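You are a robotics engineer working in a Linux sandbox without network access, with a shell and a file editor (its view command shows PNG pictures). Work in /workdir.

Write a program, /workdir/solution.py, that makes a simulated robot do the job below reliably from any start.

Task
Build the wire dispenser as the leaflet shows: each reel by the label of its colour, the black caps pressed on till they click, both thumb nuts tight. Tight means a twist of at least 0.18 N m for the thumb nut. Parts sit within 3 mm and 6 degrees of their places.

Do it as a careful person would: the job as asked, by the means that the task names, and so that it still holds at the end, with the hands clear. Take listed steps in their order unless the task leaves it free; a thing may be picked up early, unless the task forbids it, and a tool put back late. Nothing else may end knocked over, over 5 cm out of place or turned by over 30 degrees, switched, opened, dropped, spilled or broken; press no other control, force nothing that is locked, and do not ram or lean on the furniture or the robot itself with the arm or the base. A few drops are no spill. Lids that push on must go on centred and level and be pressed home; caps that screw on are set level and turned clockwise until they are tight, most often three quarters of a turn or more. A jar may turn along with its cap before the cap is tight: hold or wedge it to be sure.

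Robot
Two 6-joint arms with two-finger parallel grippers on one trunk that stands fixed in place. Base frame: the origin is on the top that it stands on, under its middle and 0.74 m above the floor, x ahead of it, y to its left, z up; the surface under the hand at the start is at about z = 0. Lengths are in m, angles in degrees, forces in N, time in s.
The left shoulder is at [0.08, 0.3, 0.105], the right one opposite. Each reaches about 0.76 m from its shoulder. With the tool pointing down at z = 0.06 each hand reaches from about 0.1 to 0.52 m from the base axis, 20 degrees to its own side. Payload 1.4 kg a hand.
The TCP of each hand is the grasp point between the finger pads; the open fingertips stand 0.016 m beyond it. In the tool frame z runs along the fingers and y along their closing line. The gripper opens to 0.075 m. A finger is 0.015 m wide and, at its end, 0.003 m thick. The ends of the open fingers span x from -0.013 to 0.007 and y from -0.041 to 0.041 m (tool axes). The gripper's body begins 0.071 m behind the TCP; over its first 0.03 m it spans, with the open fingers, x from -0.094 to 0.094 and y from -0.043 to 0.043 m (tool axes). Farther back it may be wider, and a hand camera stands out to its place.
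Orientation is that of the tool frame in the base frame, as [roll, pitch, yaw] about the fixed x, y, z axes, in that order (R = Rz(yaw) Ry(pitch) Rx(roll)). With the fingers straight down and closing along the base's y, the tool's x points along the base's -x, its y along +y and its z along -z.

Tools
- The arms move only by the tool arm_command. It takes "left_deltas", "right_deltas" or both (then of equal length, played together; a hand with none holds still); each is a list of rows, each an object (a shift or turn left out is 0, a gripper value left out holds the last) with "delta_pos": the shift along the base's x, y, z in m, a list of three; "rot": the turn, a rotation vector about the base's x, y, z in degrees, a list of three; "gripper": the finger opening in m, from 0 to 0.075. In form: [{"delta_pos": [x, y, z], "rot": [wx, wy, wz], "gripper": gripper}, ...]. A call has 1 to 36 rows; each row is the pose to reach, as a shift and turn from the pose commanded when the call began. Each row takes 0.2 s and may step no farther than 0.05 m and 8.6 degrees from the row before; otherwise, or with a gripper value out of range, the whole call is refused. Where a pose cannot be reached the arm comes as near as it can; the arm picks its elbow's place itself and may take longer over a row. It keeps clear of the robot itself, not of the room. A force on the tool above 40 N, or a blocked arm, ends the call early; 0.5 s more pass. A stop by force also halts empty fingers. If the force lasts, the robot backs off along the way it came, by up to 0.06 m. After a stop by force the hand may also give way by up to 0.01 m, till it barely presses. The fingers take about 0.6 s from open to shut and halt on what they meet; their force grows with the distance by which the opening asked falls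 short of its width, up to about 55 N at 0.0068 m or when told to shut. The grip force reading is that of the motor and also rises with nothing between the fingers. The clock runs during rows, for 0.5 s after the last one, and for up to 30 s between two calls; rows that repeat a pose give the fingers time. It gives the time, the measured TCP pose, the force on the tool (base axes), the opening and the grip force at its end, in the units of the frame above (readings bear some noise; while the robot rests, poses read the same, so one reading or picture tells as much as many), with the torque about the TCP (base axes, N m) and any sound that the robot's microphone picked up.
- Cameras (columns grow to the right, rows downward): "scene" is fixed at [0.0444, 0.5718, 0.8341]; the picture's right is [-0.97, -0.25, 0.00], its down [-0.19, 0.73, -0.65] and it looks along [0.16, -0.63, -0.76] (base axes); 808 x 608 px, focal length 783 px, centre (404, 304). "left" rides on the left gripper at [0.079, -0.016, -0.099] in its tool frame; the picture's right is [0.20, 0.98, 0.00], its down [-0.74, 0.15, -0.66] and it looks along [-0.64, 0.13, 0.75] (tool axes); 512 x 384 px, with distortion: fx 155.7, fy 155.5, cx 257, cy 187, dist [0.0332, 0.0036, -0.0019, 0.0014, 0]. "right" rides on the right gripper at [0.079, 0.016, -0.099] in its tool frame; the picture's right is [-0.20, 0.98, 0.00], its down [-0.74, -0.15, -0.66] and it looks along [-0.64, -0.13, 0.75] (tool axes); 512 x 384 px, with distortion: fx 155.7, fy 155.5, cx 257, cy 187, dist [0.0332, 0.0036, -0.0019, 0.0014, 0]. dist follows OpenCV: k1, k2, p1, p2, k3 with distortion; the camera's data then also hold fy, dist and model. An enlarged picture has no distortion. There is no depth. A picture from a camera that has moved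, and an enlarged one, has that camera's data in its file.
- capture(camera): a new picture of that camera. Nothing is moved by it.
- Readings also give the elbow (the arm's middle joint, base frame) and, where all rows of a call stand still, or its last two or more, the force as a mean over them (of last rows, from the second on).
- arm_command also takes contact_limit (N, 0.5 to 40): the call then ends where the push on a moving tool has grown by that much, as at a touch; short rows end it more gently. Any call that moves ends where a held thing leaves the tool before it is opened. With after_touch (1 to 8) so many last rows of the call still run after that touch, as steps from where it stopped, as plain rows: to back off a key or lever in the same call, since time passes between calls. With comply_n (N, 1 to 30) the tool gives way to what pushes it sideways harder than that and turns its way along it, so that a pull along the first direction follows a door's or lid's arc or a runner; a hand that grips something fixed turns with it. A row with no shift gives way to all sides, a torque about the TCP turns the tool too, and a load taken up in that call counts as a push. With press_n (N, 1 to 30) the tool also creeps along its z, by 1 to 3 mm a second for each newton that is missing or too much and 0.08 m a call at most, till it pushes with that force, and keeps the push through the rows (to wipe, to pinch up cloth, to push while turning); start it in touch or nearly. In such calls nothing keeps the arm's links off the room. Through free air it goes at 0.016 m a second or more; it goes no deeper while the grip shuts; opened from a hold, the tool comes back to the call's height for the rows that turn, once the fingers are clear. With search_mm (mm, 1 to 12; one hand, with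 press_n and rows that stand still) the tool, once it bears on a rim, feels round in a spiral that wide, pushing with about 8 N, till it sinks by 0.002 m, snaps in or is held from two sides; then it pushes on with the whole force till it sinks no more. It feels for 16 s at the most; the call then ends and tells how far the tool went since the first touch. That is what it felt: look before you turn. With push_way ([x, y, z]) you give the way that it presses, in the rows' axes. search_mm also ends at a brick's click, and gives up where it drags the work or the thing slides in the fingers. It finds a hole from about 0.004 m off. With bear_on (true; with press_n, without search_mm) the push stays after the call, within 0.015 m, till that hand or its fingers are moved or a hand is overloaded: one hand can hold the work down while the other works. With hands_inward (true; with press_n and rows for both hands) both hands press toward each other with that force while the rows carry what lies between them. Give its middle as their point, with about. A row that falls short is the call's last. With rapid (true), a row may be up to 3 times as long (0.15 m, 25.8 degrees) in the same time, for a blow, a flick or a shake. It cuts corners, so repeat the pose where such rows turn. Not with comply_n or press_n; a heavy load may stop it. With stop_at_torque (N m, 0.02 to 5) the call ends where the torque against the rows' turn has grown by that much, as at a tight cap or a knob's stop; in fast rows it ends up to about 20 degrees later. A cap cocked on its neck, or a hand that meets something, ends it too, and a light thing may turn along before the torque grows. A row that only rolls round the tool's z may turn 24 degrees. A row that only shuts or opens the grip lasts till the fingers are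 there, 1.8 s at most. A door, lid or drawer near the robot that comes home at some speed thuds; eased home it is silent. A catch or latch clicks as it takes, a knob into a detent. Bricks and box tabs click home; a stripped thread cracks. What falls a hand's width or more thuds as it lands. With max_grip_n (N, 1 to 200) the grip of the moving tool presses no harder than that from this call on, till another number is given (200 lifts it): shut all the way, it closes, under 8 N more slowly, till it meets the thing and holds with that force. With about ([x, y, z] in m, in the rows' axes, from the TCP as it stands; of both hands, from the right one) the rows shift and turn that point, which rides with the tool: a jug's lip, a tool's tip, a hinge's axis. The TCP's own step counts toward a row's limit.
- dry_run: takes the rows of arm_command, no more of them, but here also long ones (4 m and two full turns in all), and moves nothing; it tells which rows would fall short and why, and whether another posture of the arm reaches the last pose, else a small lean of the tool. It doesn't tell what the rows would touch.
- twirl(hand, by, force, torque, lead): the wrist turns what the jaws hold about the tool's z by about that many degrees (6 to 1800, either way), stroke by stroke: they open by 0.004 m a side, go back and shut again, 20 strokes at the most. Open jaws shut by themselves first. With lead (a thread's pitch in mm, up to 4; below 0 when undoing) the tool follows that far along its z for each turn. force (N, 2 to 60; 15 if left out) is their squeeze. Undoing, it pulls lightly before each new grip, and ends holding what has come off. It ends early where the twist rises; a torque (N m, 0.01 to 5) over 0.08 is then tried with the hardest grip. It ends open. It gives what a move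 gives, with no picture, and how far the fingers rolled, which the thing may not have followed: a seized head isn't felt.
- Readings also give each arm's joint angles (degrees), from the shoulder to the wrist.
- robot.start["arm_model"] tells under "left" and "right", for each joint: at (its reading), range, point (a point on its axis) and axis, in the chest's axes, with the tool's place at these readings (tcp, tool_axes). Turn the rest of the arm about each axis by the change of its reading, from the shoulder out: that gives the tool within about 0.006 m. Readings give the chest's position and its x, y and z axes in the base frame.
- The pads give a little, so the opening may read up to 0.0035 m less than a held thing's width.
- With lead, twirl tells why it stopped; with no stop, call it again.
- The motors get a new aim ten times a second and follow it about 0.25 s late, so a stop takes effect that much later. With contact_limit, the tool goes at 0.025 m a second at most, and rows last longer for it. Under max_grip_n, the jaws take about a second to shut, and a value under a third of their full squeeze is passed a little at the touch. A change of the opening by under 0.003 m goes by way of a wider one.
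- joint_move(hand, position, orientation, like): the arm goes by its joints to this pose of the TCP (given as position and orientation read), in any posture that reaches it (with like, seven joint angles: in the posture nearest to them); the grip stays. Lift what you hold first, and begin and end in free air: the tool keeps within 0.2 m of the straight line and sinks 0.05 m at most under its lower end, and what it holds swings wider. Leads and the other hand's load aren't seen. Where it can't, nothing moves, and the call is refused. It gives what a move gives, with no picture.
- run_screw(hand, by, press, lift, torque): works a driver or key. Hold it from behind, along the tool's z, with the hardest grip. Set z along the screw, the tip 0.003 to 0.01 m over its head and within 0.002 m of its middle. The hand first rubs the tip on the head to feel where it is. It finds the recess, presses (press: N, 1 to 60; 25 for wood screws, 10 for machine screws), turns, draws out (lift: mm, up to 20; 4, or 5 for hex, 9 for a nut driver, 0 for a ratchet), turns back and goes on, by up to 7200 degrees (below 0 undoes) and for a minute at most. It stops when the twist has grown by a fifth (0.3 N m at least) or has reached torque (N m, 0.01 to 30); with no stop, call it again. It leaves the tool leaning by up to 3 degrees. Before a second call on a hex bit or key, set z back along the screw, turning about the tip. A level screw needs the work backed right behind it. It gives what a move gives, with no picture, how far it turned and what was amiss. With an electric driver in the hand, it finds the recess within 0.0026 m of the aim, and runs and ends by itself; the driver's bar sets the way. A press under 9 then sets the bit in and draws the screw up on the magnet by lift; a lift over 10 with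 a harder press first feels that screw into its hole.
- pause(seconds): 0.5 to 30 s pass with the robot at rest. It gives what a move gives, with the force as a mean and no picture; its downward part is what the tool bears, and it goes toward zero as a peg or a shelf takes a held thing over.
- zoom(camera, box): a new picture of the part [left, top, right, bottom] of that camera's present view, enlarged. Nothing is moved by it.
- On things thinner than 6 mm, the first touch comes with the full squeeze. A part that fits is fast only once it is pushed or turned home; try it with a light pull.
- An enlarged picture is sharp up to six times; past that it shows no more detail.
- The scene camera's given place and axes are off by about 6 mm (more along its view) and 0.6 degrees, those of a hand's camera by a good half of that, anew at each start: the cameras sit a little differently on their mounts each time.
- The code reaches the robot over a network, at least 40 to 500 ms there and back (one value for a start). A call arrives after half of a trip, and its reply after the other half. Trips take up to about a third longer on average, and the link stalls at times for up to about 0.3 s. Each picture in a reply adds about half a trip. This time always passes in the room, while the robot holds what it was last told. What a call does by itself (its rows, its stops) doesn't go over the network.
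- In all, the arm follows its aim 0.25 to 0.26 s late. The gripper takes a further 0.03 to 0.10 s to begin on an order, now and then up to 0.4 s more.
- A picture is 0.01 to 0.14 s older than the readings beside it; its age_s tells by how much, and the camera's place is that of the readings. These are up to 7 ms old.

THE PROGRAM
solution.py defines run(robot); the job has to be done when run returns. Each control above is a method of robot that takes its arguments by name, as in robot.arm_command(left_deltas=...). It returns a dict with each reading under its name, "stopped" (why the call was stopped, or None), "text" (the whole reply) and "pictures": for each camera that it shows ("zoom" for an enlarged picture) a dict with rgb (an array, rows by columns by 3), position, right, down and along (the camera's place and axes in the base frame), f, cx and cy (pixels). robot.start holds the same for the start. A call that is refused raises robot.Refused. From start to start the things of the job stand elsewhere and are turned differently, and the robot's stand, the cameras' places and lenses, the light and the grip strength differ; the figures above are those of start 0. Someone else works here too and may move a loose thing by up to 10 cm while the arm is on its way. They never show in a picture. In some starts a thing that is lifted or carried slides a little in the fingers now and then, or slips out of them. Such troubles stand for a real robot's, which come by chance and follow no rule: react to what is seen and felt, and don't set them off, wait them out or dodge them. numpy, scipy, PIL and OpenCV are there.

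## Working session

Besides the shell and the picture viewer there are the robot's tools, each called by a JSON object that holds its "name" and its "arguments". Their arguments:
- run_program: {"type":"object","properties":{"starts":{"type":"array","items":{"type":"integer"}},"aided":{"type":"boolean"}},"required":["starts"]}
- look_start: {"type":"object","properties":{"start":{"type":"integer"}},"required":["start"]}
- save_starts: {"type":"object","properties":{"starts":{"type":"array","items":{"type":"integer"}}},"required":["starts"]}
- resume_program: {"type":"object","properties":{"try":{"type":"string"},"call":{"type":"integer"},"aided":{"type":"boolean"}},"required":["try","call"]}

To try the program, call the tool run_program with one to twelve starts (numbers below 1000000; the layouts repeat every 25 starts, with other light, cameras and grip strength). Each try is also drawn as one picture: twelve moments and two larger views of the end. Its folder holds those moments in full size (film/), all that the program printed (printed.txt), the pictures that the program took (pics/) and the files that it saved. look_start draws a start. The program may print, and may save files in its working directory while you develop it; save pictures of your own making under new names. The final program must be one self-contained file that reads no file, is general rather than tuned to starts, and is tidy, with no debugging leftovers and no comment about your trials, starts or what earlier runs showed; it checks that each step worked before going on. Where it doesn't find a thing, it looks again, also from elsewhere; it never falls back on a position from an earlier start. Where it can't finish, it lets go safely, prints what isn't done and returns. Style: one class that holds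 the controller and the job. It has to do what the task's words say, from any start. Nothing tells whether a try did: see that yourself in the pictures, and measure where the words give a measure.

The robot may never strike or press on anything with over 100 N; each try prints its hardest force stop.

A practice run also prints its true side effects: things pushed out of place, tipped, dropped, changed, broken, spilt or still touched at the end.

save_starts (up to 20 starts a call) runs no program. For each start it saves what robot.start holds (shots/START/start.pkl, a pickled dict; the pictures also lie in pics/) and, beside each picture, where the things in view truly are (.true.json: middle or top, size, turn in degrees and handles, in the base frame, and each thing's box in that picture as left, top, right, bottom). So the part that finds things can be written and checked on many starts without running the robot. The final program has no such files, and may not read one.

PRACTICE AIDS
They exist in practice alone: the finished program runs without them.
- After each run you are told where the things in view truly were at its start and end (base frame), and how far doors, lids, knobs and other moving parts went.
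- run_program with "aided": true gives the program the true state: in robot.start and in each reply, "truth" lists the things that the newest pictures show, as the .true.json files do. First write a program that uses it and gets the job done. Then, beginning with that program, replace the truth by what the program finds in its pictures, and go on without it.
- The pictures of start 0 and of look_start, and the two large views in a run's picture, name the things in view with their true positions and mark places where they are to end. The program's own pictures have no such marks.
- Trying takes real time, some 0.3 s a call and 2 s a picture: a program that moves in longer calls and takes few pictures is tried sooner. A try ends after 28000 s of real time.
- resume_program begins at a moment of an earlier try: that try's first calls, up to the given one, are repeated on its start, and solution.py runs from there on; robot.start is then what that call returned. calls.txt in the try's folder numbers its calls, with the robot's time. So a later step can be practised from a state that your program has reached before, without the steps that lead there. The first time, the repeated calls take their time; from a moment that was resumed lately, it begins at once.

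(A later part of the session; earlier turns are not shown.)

```bash
cd /workdir && cat src/e_job.py; cat dev/hook.py dev/probe4.py dev/resume.py | cut -c1-220
```

```text
    # ------------------------------------------------------------ the map of the table

    def note_bare_table(self, camera, view):
        eye = view.pose[:3, 3]
        steep = np.linalg.norm(MAP[..., :2] - eye[:2], axis=-1) < 1.7 * eye[2]
        bare = (likeness(BARE_TABLE, top_view(view, MAP), self.tables[camera]) > 0.6) & steep
        self.bare |= cv2.morphologyEx(bare.astype(np.uint8), cv2.MORPH_OPEN, np.ones((3, 3))) > 0

    def over_base(self, points, margin=0.0):
        return (np.abs(place(np.linalg.inv(self.base), points)[..., :2]) < np.add(BASE_HALF, margin)).all(-1)

    def heights(self, ignored=None):
        """How high things may stand on each cell of the map, leaving out one part."""
        heights = np.where(self.bare, 0.0, 0.03)
        rise = np.zeros(MAP.shape[1])
        for row in np.flatnonzero(MAP[:, 0, 0] > self.base[0, 3] + 0.135):      # a leaflet leans there
            rise = np.where(self.bare[row], 0, rise + 1.9 * MAP_STEP)
            heights[row] = np.maximum(heights[row], np.minimum(rise, 0.25))
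        heights[self.over_base(MAP, 0.003)] = self.base[2, 3]
        for points, radius, top in ((SPINDLES, 0.006, SPINDLE_TOP), (PINS, 0.004, PIN_TOP), (STUDS, 0.008, COLLAR_TOP), (STUDS, 0.004, STUD_TOP)):
            for point in place(self.base, [(x, y, top) for x, y in points]):
                heights[np.linalg.norm(MAP[..., :2] - point[:2], axis=-1) < radius] = point[2]
        for part in self.fitted + [part for part in self.loose if part.score > 0.75 and part is not ignored]:
            inside = covers(part.kind, part.pose, MAP, 0.001)
            heights[inside] = np.maximum(heights[inside], part.pose[2, 3] + part.kind.height)
        if ignored is not None:
            heights[covers(ignored.kind, ignored.pose, MAP, 0.008) & ~self.over_base(MAP)] = 0
        return heights.astype(np.float32)

    def crowding(self, ignored=None):
        """A function that tells how badly points of the hand would run into things, or graze them."""
        heights = self.heights(ignored)
        layers = [(weight, cv2.dilate(heights, cv2.getStructuringElement(cv2.MORPH_ELLIPSE, (size, size))))
                  for weight, size in ((60, 3), (6, 7), (2, 11))]

        def cost(points):
            cells = np.clip(np.round((points - MAP[0, 0])[:, :2] / MAP_STEP), 0, np.subtract(heights.shape, 1)).astype(int)
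            return sum(weight * np.linalg.norm(np.clip(layer[cells[:, 0], cells[:, 1]] - points[:, 2], 0, 0.015)) for weight, layer in layers)

        return cost

    def spot(self, camera, view, kind, centre, half):
        """The parts of one kind that a view shows loose, on the table or dropped on the base."""
        found = []
        for floor in {0.0, kind.rest, BASE_TOP}:
            for part in spot_parts(view, self.tables[camera], kind, centre, half, floor, 0.003 if kind.length else 0.002):
                where = part.pose[:3, 3]
                in_place = any(done.kind is kind and covers(kind, done.pose, where, 0.02) for done in self.fitted)
                if self.over_base(where) == (floor == BASE_TOP) and not in_place:
                    found.append(part)
        return sorted(found, key=lambda part: -part.score)

    def remember(self, parts):
        for part in parts:
            twins = [known for known in self.loose if known.kind is part.kind and covers(part.kind, known.pose, part.pose[:3, 3], 0.005)]
            if all(part.score > twin.score for twin in twins):
                self.loose = [known for known in self.loose if not any(known is twin for twin in twins)] + [part]

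    def forget(self, part):
        self.loose = [known for known in self.loose if known is not part]

    def scan_tile(self, camera, tile, kinds):
        view = self.look(camera, box_corners(frame((*tile, 0)), np.add(TILE_HALF, max(extent(kind)[0] for kind in kinds) + 0.005), 0.03))
        self.note_bare_table(camera, view)
        for kind in kinds:
            parts = self.spot(camera, view, kind, tile, TILE_HALF)
            for part in parts:
                part.score -= 0.2 * sum(decoy.kind is kind and covers(kind, decoy.pose, part.pose[:3, 3], 0.005) for decoy in self.decoys)
            self.remember(parts)

    def survey(self):
        """Lists the loose parts afresh with the scene camera."""
        for hand in HANDS:
            self.park(hand)
        self.loose = []
        if self.tables["scene"] is not None:
            for tile in TILES:
                self.scan_tile("scene", tile, KINDS)
        trace("survey", *[f"\n   {kind.name}: " + " ".join(f"{p.score:.2f}@{p.pose[0, 3]:.3f},{p.pose[1, 3]:.3f}" for p in sorted(self.loose, key=lambda p: -p.score) if p.kind is kind and p.score > 0.55) for kind in KINDS])

    def find(self, kind):
        """The likeliest loose parts of a kind; it looks again, and then with the hands, if none is sure."""
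        def likely(least):
            parts = [part for part in self.loose if part.kind is kind and part.score > least]
            return [part for part in parts if part.score > max(other.score for other in parts) - 0.1]

        if not likely(0.78):
            self.survey()
        for tile in sorted(TILES, key=lambda tile: self.bare[(np.abs(MAP[..., :2] - tile) < TILE_HALF).all(-1)].mean() + (tile[0] > 0.5)):
            if likely(0.68):
                break
            self.scan_tile(self.look_over(np.array(tile)), tile, [kind])
        if not likely(0.5):
            raise RuntimeError(f"no loose {kind.name} was found")
        return likely(0.5)

    # ------------------------------------------------------------ planning

    def grasps_at(self, kind, pose, opening, crowding):
        """Ways to have a part between the fingers at this pose, each with a cost; reach is not checked."""
        points, grasps = hand_points(opening), []
        for hand, lean in itertools.product(HANDS, LEANS):
            if distance_of(self.arms[hand], pose[:3, 3]) > 0.52 + 0.004 * lean:
                continue
            azimuth = azimuth_of(self.arms[hand], pose[:3, 3])
            for swing in wrapped(yaw_of(pose) + np.array([0, 180]) - azimuth) if kind.length else np.arange(-105, 106, 15):
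                tool = grasp_pose(kind, pose[:3, 3], azimuth + swing, lean)
                cost = crowding(place(tool, points)) + ((lean - 8) / 50) ** 2 + (swing / 220) ** 2
                grasps.append(SimpleNamespace(hand=hand, lean=lean, swing=swing, heading=azimuth + swing, pose=tool, cost=cost))
        return sorted(grasps, key=lambda grasp: grasp.cost)

    def placings(self, step):
        """For each hand and lean that can do a step, the best way to hold the part on its seat."""
        best, kind, seat = {}, step.kind, self.base @ step.seat
        for grasp in self.grasps_at(kind, seat, 2 * kind.radius + 0.004, self.crowding()):
            arm, poses = self.arms[grasp.hand], [raised(grasp.pose, up) for up in (step.rise + 0.018, 0)]
            if kind is NUT:
                poses += swept(grasp.pose, seat[:3, 3], -2 * STROKE, 6)
            suits = -20 <= grasp.lean <= 36 if kind is not NUT else grasp.swing == STROKE and abs(grasp.lean) <= 20
            if suits and (grasp.hand, grasp.lean) not in best and all(
                    reaches(arm, outwards(arm, pose, 0.006)) and clearance(arm, pose, kind.opening) > 0.012 for pose in poses):
                best[grasp.hand, grasp.lean] = grasp
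        if not best:
            raise RuntimeError(f"the place of the {kind.name} is out of reach")
        least = min(grasp.cost for grasp in best.values())
        return {key: grasp for key, grasp in best.items() if grasp.cost < least + 0.6}

    def approach(self, hand, kind, pose):
        """Where the hand looks at a part from, and where it then starts down on it."""
        arm, low = self.arms[hand], raised(pose, kind.height - kind.tip_height + 0.005)
        highs = [outwards(arm, raised(low, 0.036 - min(kind.height, 0.02)), out / 100) for out in (0, 1, -1, 2, -2, 3, -3, 4, 6)]
        return next((high for high in highs if clearance(arm, raised(high, 0.006), kind.opening) > 0.012), highs[-1]), low

    def plan_grasp(self, part, placings):
        """The best grasp that the robot can take; one that needs setting the part down again costs more."""
        kind, best, least = part.kind, None, min(placing.cost for placing in placings.values())
        grasps = self.grasps_at(kind, part.pose, kind.opening, self.crowding(part))
        for grasp in grasps:
            placing = placings.get((grasp.hand, grasp.lean))
            grasp.cost += 0.8 if placing is None else placing.cost - least
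            grasp.cost += sum(failed.hand == grasp.hand and abs(wrapped(failed.heading - grasp.heading, 180)) < 25 for failed in part.failures)
        for grasp in sorted(grasps, key=lambda grasp: grasp.cost):
            if best is not None and grasp.cost > best.cost:
                break
            arm = self.arms[grasp.hand]
            room = min(clearance(arm, raised(grasp.pose, up), kind.opening) for up in (0, kind.height + 0.008))
            if room > -0.008 and reaches(arm, self.approach(grasp.hand, kind, grasp.pose)[0]):
                grasp.cost += 130 * max(0.014 - room, 0)
                best = grasp if best is None or grasp.cost < best.cost else best
        return best

    # ------------------------------------------------------------ picking up and setting down

    def measure_loose(self, hand, part):
        """Fits a loose part in a close view and updates its pose; tells whether it is really there."""
        kind = part.kind
        view = self.look(hand, box_corners(part.pose, extent(kind) + 0.008, kind.height))
        doubt = [0.005, 0.005, 0.008 if kind.length else 0.002, 1e-4, 1e-4, 0.05 if kind.length else 1e-4]
        fit = fit_part([view], kind, part.pose, doubt)
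        trace("loose", kind.name, round(fit.share, 2), (fit.pose[:3, 3] * 1000).round(1), (fit.step[:3] * 1000).round(1), round(yaw_of(fit.pose), 1))
        if fit.share > 0.55:
            part.pose, part.score = fit.pose, 1.0
        return fit.share > 0.55

    def relocate(self, hand, part):
        """Finds the part under the hand camera, where it was or nearby; tells whether that worked."""
        view, where = self.look(hand), part.pose[:3, 3]
        self.note_bare_table(hand, view)
        others = [known for known in self.loose if known.kind is part.kind and known is not part and known.score > 0.78]
        seen = self.spot(hand, view, part.kind, where, (0.11, 0.11))
        seen = [new for new in seen if not any(covers(part.kind, other.pose, new.pose[:3, 3], 0.003) for other in others)]
        for new in sorted(seen, key=lambda new: 2 * min(np.linalg.norm(new.pose[:2, 3] - where[:2]), 0.05) - new.score)[:2]:
            if self.measure_loose(hand, new):
                part.pose, part.score = new.pose, new.score
                return True
        return False

    def pick_up(self, kind, placings):
        """One try at picking up a part of this kind; on success it is self.held."""
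        plans = [(part, self.plan_grasp(part, placings)) for part in self.find(kind)]
        part, grasp = min(plans, key=lambda plan: np.inf if plan[1] is None else plan[1].cost)
        for _ in range(3):
            if grasp is None:
                break
            trace("pick", kind.name, part.pose[:3, 3].round(3), grasp.hand, round(grasp.heading), grasp.lean, round(grasp.cost, 2), "direct" if (grasp.hand, grasp.lean) in placings else "relay")
            expected = part.pose
            self.travel(grasp.hand, self.approach(grasp.hand, kind, grasp.pose)[0], kind.opening)
            if not self.relocate(grasp.hand, part):
                break
            earlier, grasp = grasp, self.plan_grasp(part, placings)
            if grasp is not None and grasp.hand == earlier.hand and np.linalg.norm(part.pose[:2, 3] - expected[:2, 3]) < 0.03:
                return self.take(part, grasp)
        self.forget(part)
        self.decoys.append(part)

    def take(self, part, grasp):
        kind, hand = part.kind, grasp.hand
        high, low = self.approach(hand, kind, grasp.pose)
        self.move(hand, *([high] if angle_between(self.tool(hand), low) > 6 else []), low, stride=0.02, exact=True)
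        if not self.measure_loose(hand, part):
            return
        heading = grasp.heading + (wrapped(yaw_of(part.pose) - grasp.heading, 180) if kind.length else 0)
        pose = grasp_pose(kind, part.pose[:3, 3], heading, grasp.lean)
        high, low = self.approach(hand, kind, pose)
        if self.settle(hand, low, 0.001, 2):
            for _ in range(3):
                self.move(hand, pose, stride=0.008)
                trace("    down", (self.miss(hand, pose) * 1000).round(1))
                if not 0.001 < self.miss(hand, pose)[2] < 0.005:
                    break
        if np.all(np.abs(self.miss(hand, pose)) < [0.004, 0.004, 0.003]):
            grip = np.linalg.inv(self.tool(hand)) @ level_frame(part.pose[:3, 3], heading)
            self.held = SimpleNamespace(kind=kind, hand=hand, lean=grasp.lean, grip=frame((0, -grip[1, 3], 0)) @ grip)
            self.grip(hand, 0)
        trace("take", round(grasp.heading), grasp.lean, self.opening(hand), self.reading[hand + "_ft_force"])
        if self.held is None or self.lost_grip():
            part.failures.append(grasp)
            self.held = None
            self.grip(hand, kind.opening)
        else:
            self.forget(part)
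        self.move(hand, low, high, stride=0.015)

    def lost_grip(self):
        held = self.held
        return held is not None and not -0.005 < self.opening(held.hand) - 2 * held.kind.radius < 0.0015

    def let_go(self, lift):
        """Opens the fingers a little and draws them up off the part."""
        held, self.held = self.held, None
        self.grip(held.hand, 2 * held.kind.radius + 0.006)
        pose = raised(self.tool(held.hand), lift)
        self.move(held.hand, pose if reaches(self.arms[held.hand], pose) else self.overhead(held.hand, pose, 0), stride=0.012)

    def set_aside(self, hands):
        """Sets the held part on free table, if it can where one of these hands reaches it with ease."""
        held, kind, arm = self.held, self.held.kind, self.arms[self.held.hand]
        crowding = self.crowding()
        room = cv2.distanceTransform((self.heights() == 0).astype(np.uint8), cv2.DIST_L2, 5)[::6, ::6].ravel() * MAP_STEP - extent(kind)[0]
        spots = MAP[::6, ::6].reshape(-1, 3)
        strain = np.min([np.abs(distance_of(self.arms[hand], spots) - 0.31) for hand in hands], 0)
        cost = 4 * np.maximum(strain - 0.05, 0) - 12 * np.minimum(room, 0.045) + 0.3 * np.linalg.norm(spots - self.tool(held.hand)[:3, 3], axis=1)
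        usable = (room > 0.012) & (spots[:, 0] > 0.13) & (spots[:, 0] < 0.45) & (np.abs(spots[:, 1]) < 0.55) & (distance_of(arm, spots) > 0.2)
        for spot in spots[usable][np.argsort(cost[usable])]:
            for swing in (0, -40, 40):
                rotation = tool_rotation(azimuth_of(arm, spot) + swing, held.lean)
                pose = frame(spot - rotation @ held.grip[:3, 3], rotation)
                free = all(clearance(arm, raised(pose, up), kind.opening) > 0.015 for up in (0, 0.04))
                if free and crowding(place(pose, hand_points(kind.opening))) < 0.1:
                    trace("aside", spot.round(3), swing)
                    self.travel(held.hand, raised(pose, 0.02))
                    if not self.lost_grip():
                        self.measure_held()
                        self.move(held.hand, frame(spot + UP * 0.005 - rotation @ held.grip[:3, 3], rotation), stride=0.008)
                        self.press(held.hand, 3, 5)
                        where = self.tool(held.hand) @ held.grip
                        self.remember([SimpleNamespace(kind=kind, score=1.0, failures=[], pose=level_frame(where[:3, 3] * [1, 1, 0], yaw_of(where)))])
                    return self.let_go(kind.height + 0.015)
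        raise RuntimeError(f"there is no room to set the {kind.name} down")

    def fetch(self, step):
        """Gets the step's part into a hand that can fit it, by way of the table if need be."""
        placings = self.placings(step)
        for _ in range(10):
            self.pick_up(step.kind, placings)
            if self.lost_grip():
                self.held = None
            elif self.held is not None:
                if (self.held.hand, self.held.lean) in placings:
                    return placings[self.held.hand, self.held.lean]
                self.set_aside({hand for hand, _ in placings})
        raise RuntimeError(f"no {step.kind.name} could be picked up")

    # ------------------------------------------------------------ fitting

    def measure_held(self):
        """Updates how the held part sits in the fingers; tells whether it was seen well."""
        held, kind = self.held, self.held.kind
        view = self.look(held.hand, box_corners(self.tool(held.hand) @ held.grip, extent(kind) + 0.005, kind.height))
        view.pose = self.arms[held.hand].mount

        def behind_fingers(points):
            return (np.abs(points[:, 1]) > 0.8 * kind.radius) & (points[:, 0] < 0.012) & (points[:, 0] > -0.09)

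        doubt, fits = [0.003, 0.001, 0.003, 0.015, 0.1, 0.015], []
        for x, z in ((0, 0), (0, 4), (4, 0), (-4, 0), (0, -4), (0, 8), (4, 4), (-4, 4)):
            fits.append(fit_part([view], kind, frame((x / 1000, 0, z / 1000)) @ held.grip, doubt, behind_fingers))
            if fits[-1].share > 0.85:
                break
        fit = max(fits, key=lambda fit: fit.share)
        trace("held", round(fit.share, 2), len(fits), (fit.pose[:3, 3] * 1000).round(1), ((fit.pose - held.grip)[:3, 3] * 1000).round(1), np.degrees(fit.step[3:]).round(1))
        if fit.share > 0.5:
            held.grip = fit.pose
        return fit.share > 0.5

    def seen_seat(self, hand, step):
        """The step's seat as the hand camera sees it just now, for the arm's present readings."""
        near = self.base @ frame((min(step.seat[0, 3], 0) / 2 - 0.005, step.seat[1, 3] * 0.8, 0))
        views = [self.look(hand, box_corners(near, (0.035, 0.07), 0)), self.look(hand)]
        fit = self.sight_base(hand, views)
        drift = self.camera_pose(hand) @ np.linalg.inv(views[0].pose)
        return drift @ (self.base if fit is None else fit.pose) @ step.seat

    def sight_seat(self, step):
        """How far the held part's seat lies from it, and the tool pose that would put it there."""
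        held = self.held
        self.measure_held()
        seat, tool = self.seen_seat(held.hand, step), self.tool(held.hand)
        part = tool @ held.grip
        upright, error = np.cross(part[:3, 2], seat[:3, 2]), seat[:3, 3] - part[:3, 3]
        if held.kind.length:
            upright = upright + UP * np.radians(wrapped(yaw_of(seat) - yaw_of(part), 180))
        elif np.linalg.norm(upright) < np.radians(2.5):
            upright = np.zeros(3)
        seated = nudged(tool, np.r_[error, upright], part[:3, 3])
        if not reaches(self.arms[held.hand], raised(seated, step.rise + 0.005)):
            seated = frame(error) @ tool
        trace("line", (error * 1000).round(1), np.degrees(upright).round(1), self.reading[held.hand + "_ft_force"])
        return SimpleNamespace(height=-error[2], aside=np.linalg.norm(error[:2]) + held.kind.length / 2 * abs(upright[2]), pose=seated)

    def line_up(self, step):
        """Brings the held part's hole just over its post."""
        for tries_left in range(5, -1, -1):
            sight = self.sight_seat(step)
            if self.lost_grip() or not tries_left or (sight.aside < 0.0008 and sight.height < step.rise + 0.007):
                return sight
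            self.settle(self.held.hand, raised(sight.pose, step.rise + 0.004), 0.0005)

    def slide_on(self, step, sight):
        """Pushes the held part down its post, feeling for the way where it catches; tells whether it went."""
        hand = self.held.hand
        self.press(hand, 5, int(sight.height / 0.003) + 2)
        for tries_left in range(2, -1, -1):
            trace("  slide", (self.miss(hand, sight.pose) * 1000).round(1))
            home = not self.lost_grip() and self.sight_seat(step).height < step.slack
            if home or self.lost_grip() or not tries_left:
                return home
            self.press(hand, 8, search_mm=3)

    def press(self, hand, force, rows=6, **options):
        down = self.read_pose(hand)[:3, :3] @ self.tool(hand)[:3, :3].T @ -UP
        return self.call("arm_command", **{hand + "_deltas": [{}] * rows}, press_n=force, push_way=down.tolist(), **options)

    def press_cap(self):
        """Presses the held cap ever harder; tells whether it clicked."""
        hand = self.held.hand
        self.grip(hand, 0, 200)
        for force in (12, 18, 24):
            if "snap" in self.press(hand, force, 8)["text"]:
                return True
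        return False

    def screw_on(self, step):
        """Turns the held nut down its stud stroke by stroke; tells whether it came tight."""
        held, hand = self.held, self.held.hand
        seat = self.seen_seat(hand, step)[:3, 3]
        start = grasp_pose(NUT, seat + UP * 0.002, azimuth_of(self.arms[hand], seat) + STROKE, held.lean)
        for _ in range(24):
            self.grip(hand, 0, 20)
            for third in range(3):
                reply = self.move(hand, *swept(self.tool(hand), seat, -60, 8), stop_at_torque=NUT_TORQUE)
                trace("  stroke", round(yaw_of(self.tool(hand))), (place(self.tool(hand), FINGERTIP) - seat).round(4) * 1000, self.reading[hand + "_moment"], self.reading[hand + "_ft_force"], self.opening(hand))
                if reply["stopped"]:
                    break
            self.grip(hand, NUT.opening)
            here = self.tool(hand)
            back = (yaw_of(start) - yaw_of(here) + 20) % 360 - 20
            self.move(hand, *swept(start, seat, -back, int(abs(back) / 7) + 1)[::-1], start, exact=True)
            trace("  back", (self.miss(hand, start) * 1000).round(1))
            self.is_seated(hand, step)
            if reply["stopped"]:
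                self.stops = getattr(self, "stops", 0) + 1
                if self.stops % 3 == 0:
                    return True
        return False

    def is_seated(self, hand, step):
        kind, seat = step.kind, self.seen_seat(hand, step)
        view = self.look(hand, box_corners(seat, extent(kind) + 0.006, kind.height))
        fit = max((fit_part([view], kind, raised(seat, up), [0.0005, 0.0005, 0.004, 0.02, 0.02, 0.02]) for up in (0, 0.004)), key=lambda fit: fit.share)
        trace("seated", kind.name, round(fit.share, 2), ((fit.pose - seat)[:3, 3] * 1000).round(1), np.degrees(fit.step[3:]).round(1))
        return True

    def fit(self, step):
        kind = step.kind
        for _ in range(2):
            placing = self.fetch(step)
            hand = placing.hand
            self.travel(hand, raised(placing.pose, step.rise + 0.01))
            sight = None if self.lost_grip() else self.line_up(step)
            if self.lost_grip():
                self.held = None
                continue
            self.slide_on(step, sight)
            if kind is CAP:
                self.press_cap()
            elif kind is NUT:
                self.screw_on(step)
            self.let_go(kind.height + 0.012)
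            if self.is_seated(hand, step):
                self.fitted.append(SimpleNamespace(kind=kind, pose=self.base @ step.seat))
                return
        raise RuntimeError(f"the {kind.name} would not go on")

    def steps(self):
        def step(kind, point, height, post_top, yaw=0):
            return SimpleNamespace(kind=kind, seat=level_frame((*point, height), yaw), rise=post_top - height,
                                   slack={CAP.name: 0.006, NUT.name: 0.008}.get(kind.name, 0.004))

        return ([step(WASHER, point, 0, SPINDLE_TOP) for point in SPINDLES]
                + [step(REELS[colour], point, WASHER.height, SPINDLE_TOP) for colour, point in zip(self.labels, SPINDLES)]
                + [step(CAP, point, SPINDLE_SHOULDER, SPINDLE_TOP) for point in SPINDLES]
                + [step(ROLLER, point, 0, PIN_TOP) for point in PINS]
                + [step(GUARD, np.mean(STUDS, 0), COLLAR_TOP, STUD_TOP, 90)]
                + [step(NUT, point, COLLAR_TOP + GUARD.height, STUD_TOP) for point in STUDS])

    def build(self):
        self.get_bearings()
        for step in self.steps():
            trace("=====", step.kind.name, step.seat[:2, 3], self.reading["time"])
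            self.fit(step)
        for hand in HANDS:
            self.park(hand)


def run(robot):
    DispenserBuilder(robot).build()

# ---- practice logging
import pickle as _pickle, traceback as _tb, re as _re, time as _time
_ST0={}; _LOG=[]; _NOTES=[]; _PIC=[0]
_call=DispenserBuilder.call
def _logged(self,control,**k):
    r=_call(self,control,**k)
    rr=dict(r); rr['pictures']={c:{a:b for a,b in p.items() if a!='rgb'} for c,p in r['pictures'].items()}
    _LOG.append((control,k,rr))
    extra=[l for l in r['text'].split('\n') if not l.startswith(('left_','right_','chest','time','left joints','right joints','stops so far'))]
    if control not in('zoom','capture','dry_run') and (extra or r['stopped']): print(f'  #{len(_LOG)} t={r.get("time")} {control}:',str(r['stopped'])[:30],'|',' | '.join(extra)[:500])
    return r
DispenserBuilder.call=_logged
def note(**k): _NOTES.append(dict(k,call=len(_LOG)))
def trace(*a): print(f'[{len(_LOG)}]',*a)
_init=DispenserBuilder.__init__
def _init2(self,robot): _init(self,robot); _S.append(self)
_S=[]; DispenserBuilder.__init__=_init2
_run=run
def run(robot):
    np.set_printoptions(suppress=True,linewidth=200,legacy='1.25')
    try: _run(robot)
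    except Exception: print(_tb.format_exc())
    finally:
        st=_ST0 or dict(robot.start)
        s=_S[0]; _NOTES.append(dict(what='state',arms=s.arms,base=s.base,bare=s.bare,tables=s.tables,scene=s.scene_pose,labels=s.labels))
        _pickle.dump((st,_LOG,_NOTES),open('log.pkl','wb'))
        print('cpu',round(_time.process_time())); print("."*1200)

def _probe(self):
    rng=np.random.default_rng(int(self.robot.start['pictures']['scene']['rgb'].sum())%100000)
    hand='right'; arm=self.arms[hand]
    def pose_at(r,az,z,swing,lean): return frame(place(level_frame(arm.points[0]*[1,1,0],az),(r,0,z)),tool_rotation(az+swing,lean))
    for r,lean,sw in ((.47,18,0),(.38,6,40),(.24,0,-40)):
        p0=pose_at(r,0,.1,sw,lean); self.move(hand,p0,exact=True); E=[];E2=[]
        for k in range(16):
            p=frame(rng.uniform(-.003,.003,3))@p0
            self.move(hand,p,stride=.02,exact=True); E.append(self.miss(hand,p)*1000)
            if k%4==3:
                m=self.tool(hand); self.move(hand,raised(m,-.015),stride=.008); E2.append(self.miss(hand,raised(m,-.015))*1000)
                self.move(hand,p,exact=True)
        print('exact',r,np.mean(E,0).round(2),np.std(E,0).round(2),np.abs(E).max(0).round(1),'down',np.round(E2,1).tolist())
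    self.move(hand,pose_at(.32,10,.12,0,0))
    self.park('left')
    for op in (.033,.051,.067):
      self.grip(hand,op)
      for k in range(200):
        z=rng.choice([.018,.018,.035,.055]); lean=rng.uniform(-35,12); swing=rng.uniform(-105,105)
        az=rng.uniform(-70,80)
        poses=[pose_at(r,az,z,swing,lean) for r in np.linspace(.21,.055,32)]
        qa=self.true_angles(hand); qb=inverse(arm,poses[0])
        if qb is None or not reaches(arm,poses[0]): continue
        pre=[forward(arm,qa+s*(qb-qa))[0] for s in (0,.25,.5,.75)]
        note(what='ray',poses=poses,op=op)
        try: self.call('dry_run',right_deltas=rows_along(pre+poses))
        except self.robot.Refused as e: _NOTES.pop()
DispenserBuilder.build=_probe

import base64 as _b,zlib as _z
_ST,_STATE=_pickle.loads(_z.decompress(_b.b64decode("eJzt2guclHW9P/BdYBHLvP8tKzU7dsJUFK9Q+n9IyjU5UGGHOpriAgO7CCzuLgJ1VDBRqVVTRilLs2Pnr9X520WP4iVHM49mmRfENDXvQWlBpfyzi/xnd3aXBWZ35/LM/HZ23+9Xr2Vmnuf5/b7fz/d5ZkldMuzyz46oand
_init3=DispenserBuilder.__init__; _build3=DispenserBuilder.build
def _init4(self,robot):
    self.resumed=robot.start.get('time',0)>0 or 'arm_model' not in robot.start
    if not self.resumed: return _init3(self,robot)
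    _init3(self,SimpleNamespace(start=_ST)); self.robot=robot
    self.arms,self.base,self.bare,self.tables,self.scene_pose,self.labels=(_STATE[k] for k in('arms','base','bare','tables','scene','labels'))
    self.base_shape=base_outline(self.labels)
    for a in self.arms.values(): a.parked=False
    _ST0.update(_ST)
def _build4(self):
    if not self.resumed: return _build3(self)
    self.call('pause',seconds=0.5)
    steps=self.steps()
    self.fitted=[SimpleNamespace(kind=s.kind,pose=self.base@s.seat) for s in steps[:13]]
    self.survey()
    for step in steps[13:99]:
        trace("=====", step.kind.name, step.seat[:2, 3], self.reading["time"])
        self.fit(step)
    for hand in HANDS: self.park(hand)
DispenserBuilder.__init__=_init4; DispenserBuilder.build=_build4
```

{"name": "resume_program", "arguments": {"try": "009_start21", "call": 897}}

```text
start 21: the program ran to its end; ended at 2220 s after 505 calls; force stops 0; side effects: none; picture: runs/011_start21/film.png
truly, at the start (base frame, m): felt washer middle [0.338, 0.292, 0.004], turned 40.0 degrees; blue wire reel middle [0.286, 0.412, 0.015], turned 167.0 degrees; nylon roller middle [0.6, -0.27, 0.007], turned -102.0 degrees; felt washer middle [0.359, 0.218, 0.004], turned 104.0 degrees; green wire reel middle [0.409, 0.392, 0.015], turned 158.0 degrees; nylon roller middle [0.208, -0.062, 0.007], turned -45.0 degrees; felt washer middle [0.476, 0.247, 0.004], turned -79.0 degrees; red wire reel middle [0.254, 0.209, 0.015], turned 9.0 degrees; nylon roller middle [0.315, -0.311, 0.007], turned 138.0 degrees; roller guard middle [0.455, -0.222, 0.015], turned -86.0 degrees; spindle cap middle [0.257, -0.126, 0.008], turned 1.0 degrees; spindle cap middle [0.391, -0.231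, 0.008], turned -104.0 degrees; spindle cap middle [0.333, -0.149, 0.008], turned 80.0 degrees; thumb nut middle [0.198, -0.286, 0.007], turned -145.0 degrees; thumb nut middle [0.439, -0.341, 0.007], turned -141.0 degrees; wooden rest middle [0.455, -0.222, 0.006], turned -86.0 degrees
truly, at the end (base frame, m): felt washer middle [0.423, 0.02, 0.022], turned -6.0 degrees; blue wire reel middle [0.286, 0.412, 0.015], turned 167.0 degrees; nylon roller middle [0.6, -0.27, 0.007], turned -102.0 degrees; felt washer middle [0.423, 0.104, 0.022], turned 75.0 degrees; green wire reel middle [0.409, 0.392, 0.015], turned 158.0 degrees; nylon roller middle [0.335, 0.02, 0.025], turned -74.0 degrees; felt washer middle [0.476, 0.247, 0.004], turned -79.0 degrees; red wire reel middle [0.423, -0.065, 0.033], turned 6.0 degrees; nylon roller middle [0.308, 0.032, 0.029], turned -76.0 degrees; roller guard middle [0.455, -0.222, 0.015], turned -86.0 degrees; spindle cap middle [0.255, -0.134, 0.008], turned 1.0 degrees; spindle cap middle [0.423, -0.065, 0.065], turned -69.0 degrees; spindle cap middle [0.333, -0.149, 0.008], turned 80.0 degrees; thumb nut middle [0.323, -0.042, 0.046], turned 13.0 degrees; thumb nut middle [0.323, 0.082, 0.046], turned 44.0 degrees; teal t-shirt middle [0.212, -0.639, 0.022]
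in row 1 (right hand): | stopped in row 1 (right hand): the held thing left the tool; the commanded pose is now the measured one
[482]   stroke -106 [-2.9 -3.8 12.6] [0.02, -0.03, 0.02] [-3.0, -2.9, -0.3] 0.0
[483]   stroke -166 [-5.1 -2.8 12.6] [0.03, -0.02, 0.06] [-0.4, -3.1, 0.7] 0.0
[484]   stroke 134 [-8.1  0.1 12.6] [-0.06, 0.01, 0.04] [-0.7, 0.3, 2.4] 0.0
[486]   back [ 4.5  3.9 -1.1]
[488] sight right 202 40 [ 0.3   0.17  0.31  5.38 10.21  1.33] [-2.   1.3 -0.2] [0.09 0.18 0.09]
[489] seated thumb nut 0.97 [0.2 0.2 1.5] [-0.1  0.1  0. ]
[491]   stroke -105 [ 1.7 -2.5  4.1] [-0.03, -0.04, 0.27] [-1.0, -0.7, 0.9] 0.025
[492]   stroke -166 [ 3.6 -0.7  2.5] [-0.24, -0.1, 0.11] [1.0, 2.0, 0.3] 0.0243
  #493 t=2196.6 arm_command: stopped in row 11 (right hand) | stopped in row 11 (right hand): the held thing left the tool; the commanded pose is now the measured one
[493]   stroke 133 [ 11.5 -15.5   0.6] [0.03, -0.01, -0.02] [0.9, -1.4, -0.1] 0.0001
[495]   back [-1.8 -0.8  1.6]
[497] sight right 204 42 [0.3  0.17 0.34 4.16 8.77 1.32] [-2.5  1.1 -0.2] [0.13 0.16 0.05]
[498] seated thumb nut 0.99 [0.1 0.  0.8] [0. 0. 0.]
[502] sight right 199 37 [ 0.59  0.26  0.4   4.94 10.59  1.34] [-2.2  0.9  0.4] [0.13 0.15 0.05]
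[503] seated thumb nut 0.93 [0.1 0.1 1.1] [-0.  0.  0.]
cpu 53
................................................................................................................................................................................................................................................................................................................................................................................................................................................................................................................................................................................................................................................................................................................................................................................................................................................................................................................................................................................................................................................................................................................................................................................................................................................
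```

{"name": "run_program", "arguments": {"starts": [0,21], "aided": true}}

```text
start 0: the program ran to its end; ended at 362 s after 680 calls; force stops 0; side effects: none; picture: runs/012_start0/film.png
truly, at the start (base frame, m): felt washer middle [0.466, 0.155, 0.004], turned -157.0 degrees; blue wire reel middle [0.267, 0.217, 0.015], turned 129.0 degrees; nylon roller middle [0.388, -0.392, 0.007], turned -22.0 degrees; felt washer middle [0.218, -0.037, 0.004], turned 135.0 degrees; green wire reel middle [0.56, 0.213, 0.015], turned 170.0 degrees; nylon roller middle [0.22, -0.183, 0.007], turned 6.0 degrees; felt washer middle [0.112, 0.179, 0.004], turned 54.0 degrees; red wire reel middle [0.132, -0.039, 0.015], turned -136.0 degrees; nylon roller middle [0.478, -0.222, 0.007], turned 95.0 degrees; roller guard middle [0.47, -0.335, 0.015], turned -90.0 degrees; spindle cap middle [0.232, -0.297, 0.008], turned -21.0 degrees; spindle cap middle [0.388, -0.24, 0.008], turned -2.0 degrees; spindle cap middle [0.401, -0.31, 0.008], turned 95.0 degrees; thumb nut middle [0.352, -0.328, 0.007], turned -94.0 degrees; thumb nut middle [0.332, -0.376, 0.007], turned 35.0 degrees; yellow jig peg middle [0.405, 0.391, 0.027], turned 90.0 degrees
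truly, at the end (base frame, m): felt washer middle [0.466, 0.155, 0.004], turned -157.0 degrees; blue wire reel middle [0.267, 0.217, 0.015], turned 129.0 degrees; nylon roller middle [0.388, -0.392, 0.007], turned -22.0 degrees; felt washer middle [0.218, -0.037, 0.004], turned 135.0 degrees; green wire reel middle [0.56, 0.213, 0.015], turned 170.0 degrees; nylon roller middle [0.22, -0.183, 0.007], turned 6.0 degrees; felt washer middle [0.112, 0.179, 0.004], turned 54.0 degrees; red wire reel middle [0.132, -0.039, 0.015], turned -136.0 degrees; nylon roller middle [0.478, -0.222, 0.007], turned 95.0 degrees; roller guard middle [0.47, -0.335, 0.015], turned -90.0 degrees; spindle cap middle [0.232, -0.297, 0.008], turned -21.0 degrees; spindle cap middle [0.388, -0.24, 0.008], turned -2.0 degrees; spindle cap middle [0.401, -0.31, 0.008], turned 95.0 degrees; thumb nut middle [0.352, -0.328, 0.007], turned -94.0 degrees; thumb nut middle [0.332, -0.376, 0.007], turned 35.0 degrees; wooden rest middle [0.47, -0.335, 0.006], turned -90.0 degrees
exact 0.47 [-0.21 -0.17 -0.1 ] [1.21 0.75 1.08] [2.5 1.7 2.3] down [[0.3, 0.8, -2.2], [0.0, 0.1, -1.8], [-0.6, -0.1, -5.5], [-0.1, 0.6, -2.0]]
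exact 0.38 [ 0.14  0.02 -0.26] [0.99 0.69 0.95] [2.1 1.2 2. ] down [[1.0, -0.9, 1.2], [-0.6, -0.2, -1.3], [1.0, -0.0, 1.7], [0.0, -0.3, 0.5]]
exact 0.24 [-0.09  0.1  -0.08] [0.98 0.76 0.86] [2.1 1.2 1.4] down [[0.1, 0.1, 0.2], [-0.3, -0.3, 0.4], [-0.5, -1.7, 0.6], [-0.7, -1.0, 1.9]]
cpu 16
................................................................................................................................................................................................................................................................................................................................................................................................................................................................................................................................................................................................................................................................................................................................................................................................................................................................................................................................................................................................................................................................................................................................................................................................................................................

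start 21: the program ran to its end; ended at 297 s after 680 calls; force stops 0; side effects: none; picture: runs/012_start21/film.png
truly, at the start (base frame, m): felt washer middle [0.338, 0.292, 0.004], turned 40.0 degrees; blue wire reel middle [0.286, 0.412, 0.015], turned 167.0 degrees; nylon roller middle [0.6, -0.27, 0.007], turned -102.0 degrees; felt washer middle [0.359, 0.218, 0.004], turned 104.0 degrees; green wire reel middle [0.409, 0.392, 0.015], turned 158.0 degrees; nylon roller middle [0.208, -0.062, 0.007], turned -45.0 degrees; felt washer middle [0.476, 0.247, 0.004], turned -79.0 degrees; red wire reel middle [0.254, 0.209, 0.015], turned 9.0 degrees; nylon roller middle [0.315, -0.311, 0.007], turned 138.0 degrees; roller guard middle [0.455, -0.222, 0.015], turned -86.0 degrees; spindle cap middle [0.257, -0.126, 0.008], turned 1.0 degrees; spindle cap middle [0.391, -0.231, 0.008], turned -104.0 degrees; spindle cap middle [0.333, -0.149, 0.008], turned 80.0 degrees; thumb nut middle [0.198, -0.286, 0.007], turned -145.0 degrees; thumb nut middle [0.439, -0.341, 0.007], turned -141.0 degrees; wooden rest middle [0.455, -0.222, 0.006], turned -86.0 degrees
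truly, at the end (base frame, m): felt washer middle [0.338, 0.292, 0.004], turned 40.0 degrees; blue wire reel middle [0.286, 0.412, 0.015], turned 167.0 degrees; nylon roller middle [0.6, -0.27, 0.007], turned -102.0 degrees; felt washer middle [0.359, 0.218, 0.004], turned 104.0 degrees; green wire reel middle [0.409, 0.392, 0.015], turned 158.0 degrees; nylon roller middle [0.208, -0.062, 0.007], turned -45.0 degrees; felt washer middle [0.476, 0.247, 0.004], turned -79.0 degrees; red wire reel middle [0.254, 0.209, 0.015], turned 9.0 degrees; nylon roller middle [0.315, -0.311, 0.007], turned 138.0 degrees; roller guard middle [0.455, -0.222, 0.015], turned -86.0 degrees; spindle cap middle [0.257, -0.126, 0.008], turned 1.0 degrees; spindle cap middle [0.391, -0.231, 0.008], turned -104.0 degrees; spindle cap middle [0.333, -0.149, 0.008], turned 80.0 degrees; thumb nut middle [0.198, -0.286, 0.007], turned -145.0 degrees; thumb nut middle [0.439, -0.341, 0.007], turned -141.0 degrees; wooden rest middle [0.455, -0.222, 0.006], turned -86.0 degrees
exact 0.47 [-0.04 -0.04 -0.19] [0.87 0.34 1.03] [2.4 0.7 3. ] down [[-1.0, -0.3, -4.0], [-0.1, -0.2, -0.0], [-0.5, -0.6, -3.5], [-0.5, 0.4, -3.0]]
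exact 0.38 [-0.18  0.03  0.  ] [0.7  0.52 0.74] [1.3 0.9 1.5] down [[0.1, 0.1, -0.5], [0.5, 0.2, 0.8], [-0.2, -0.5, 0.2], [0.6, -0.0, 1.2]]
exact 0.24 [-0.04  0.07 -0.1 ] [0.52 0.38 0.56] [1.3 0.8 1. ] down [[-0.3, -0.0, 1.0], [0.1, -0.1, 0.4], [-0.7, -0.1, 0.5], [0.8, -0.0, 0.5]]
cpu 16
................................................................................................................................................................................................................................................................................................................................................................................................................................................................................................................................................................................................................................................................................................................................................................................................................................................................................................................................................................................................................................................................................................................................................................................................................................................
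```

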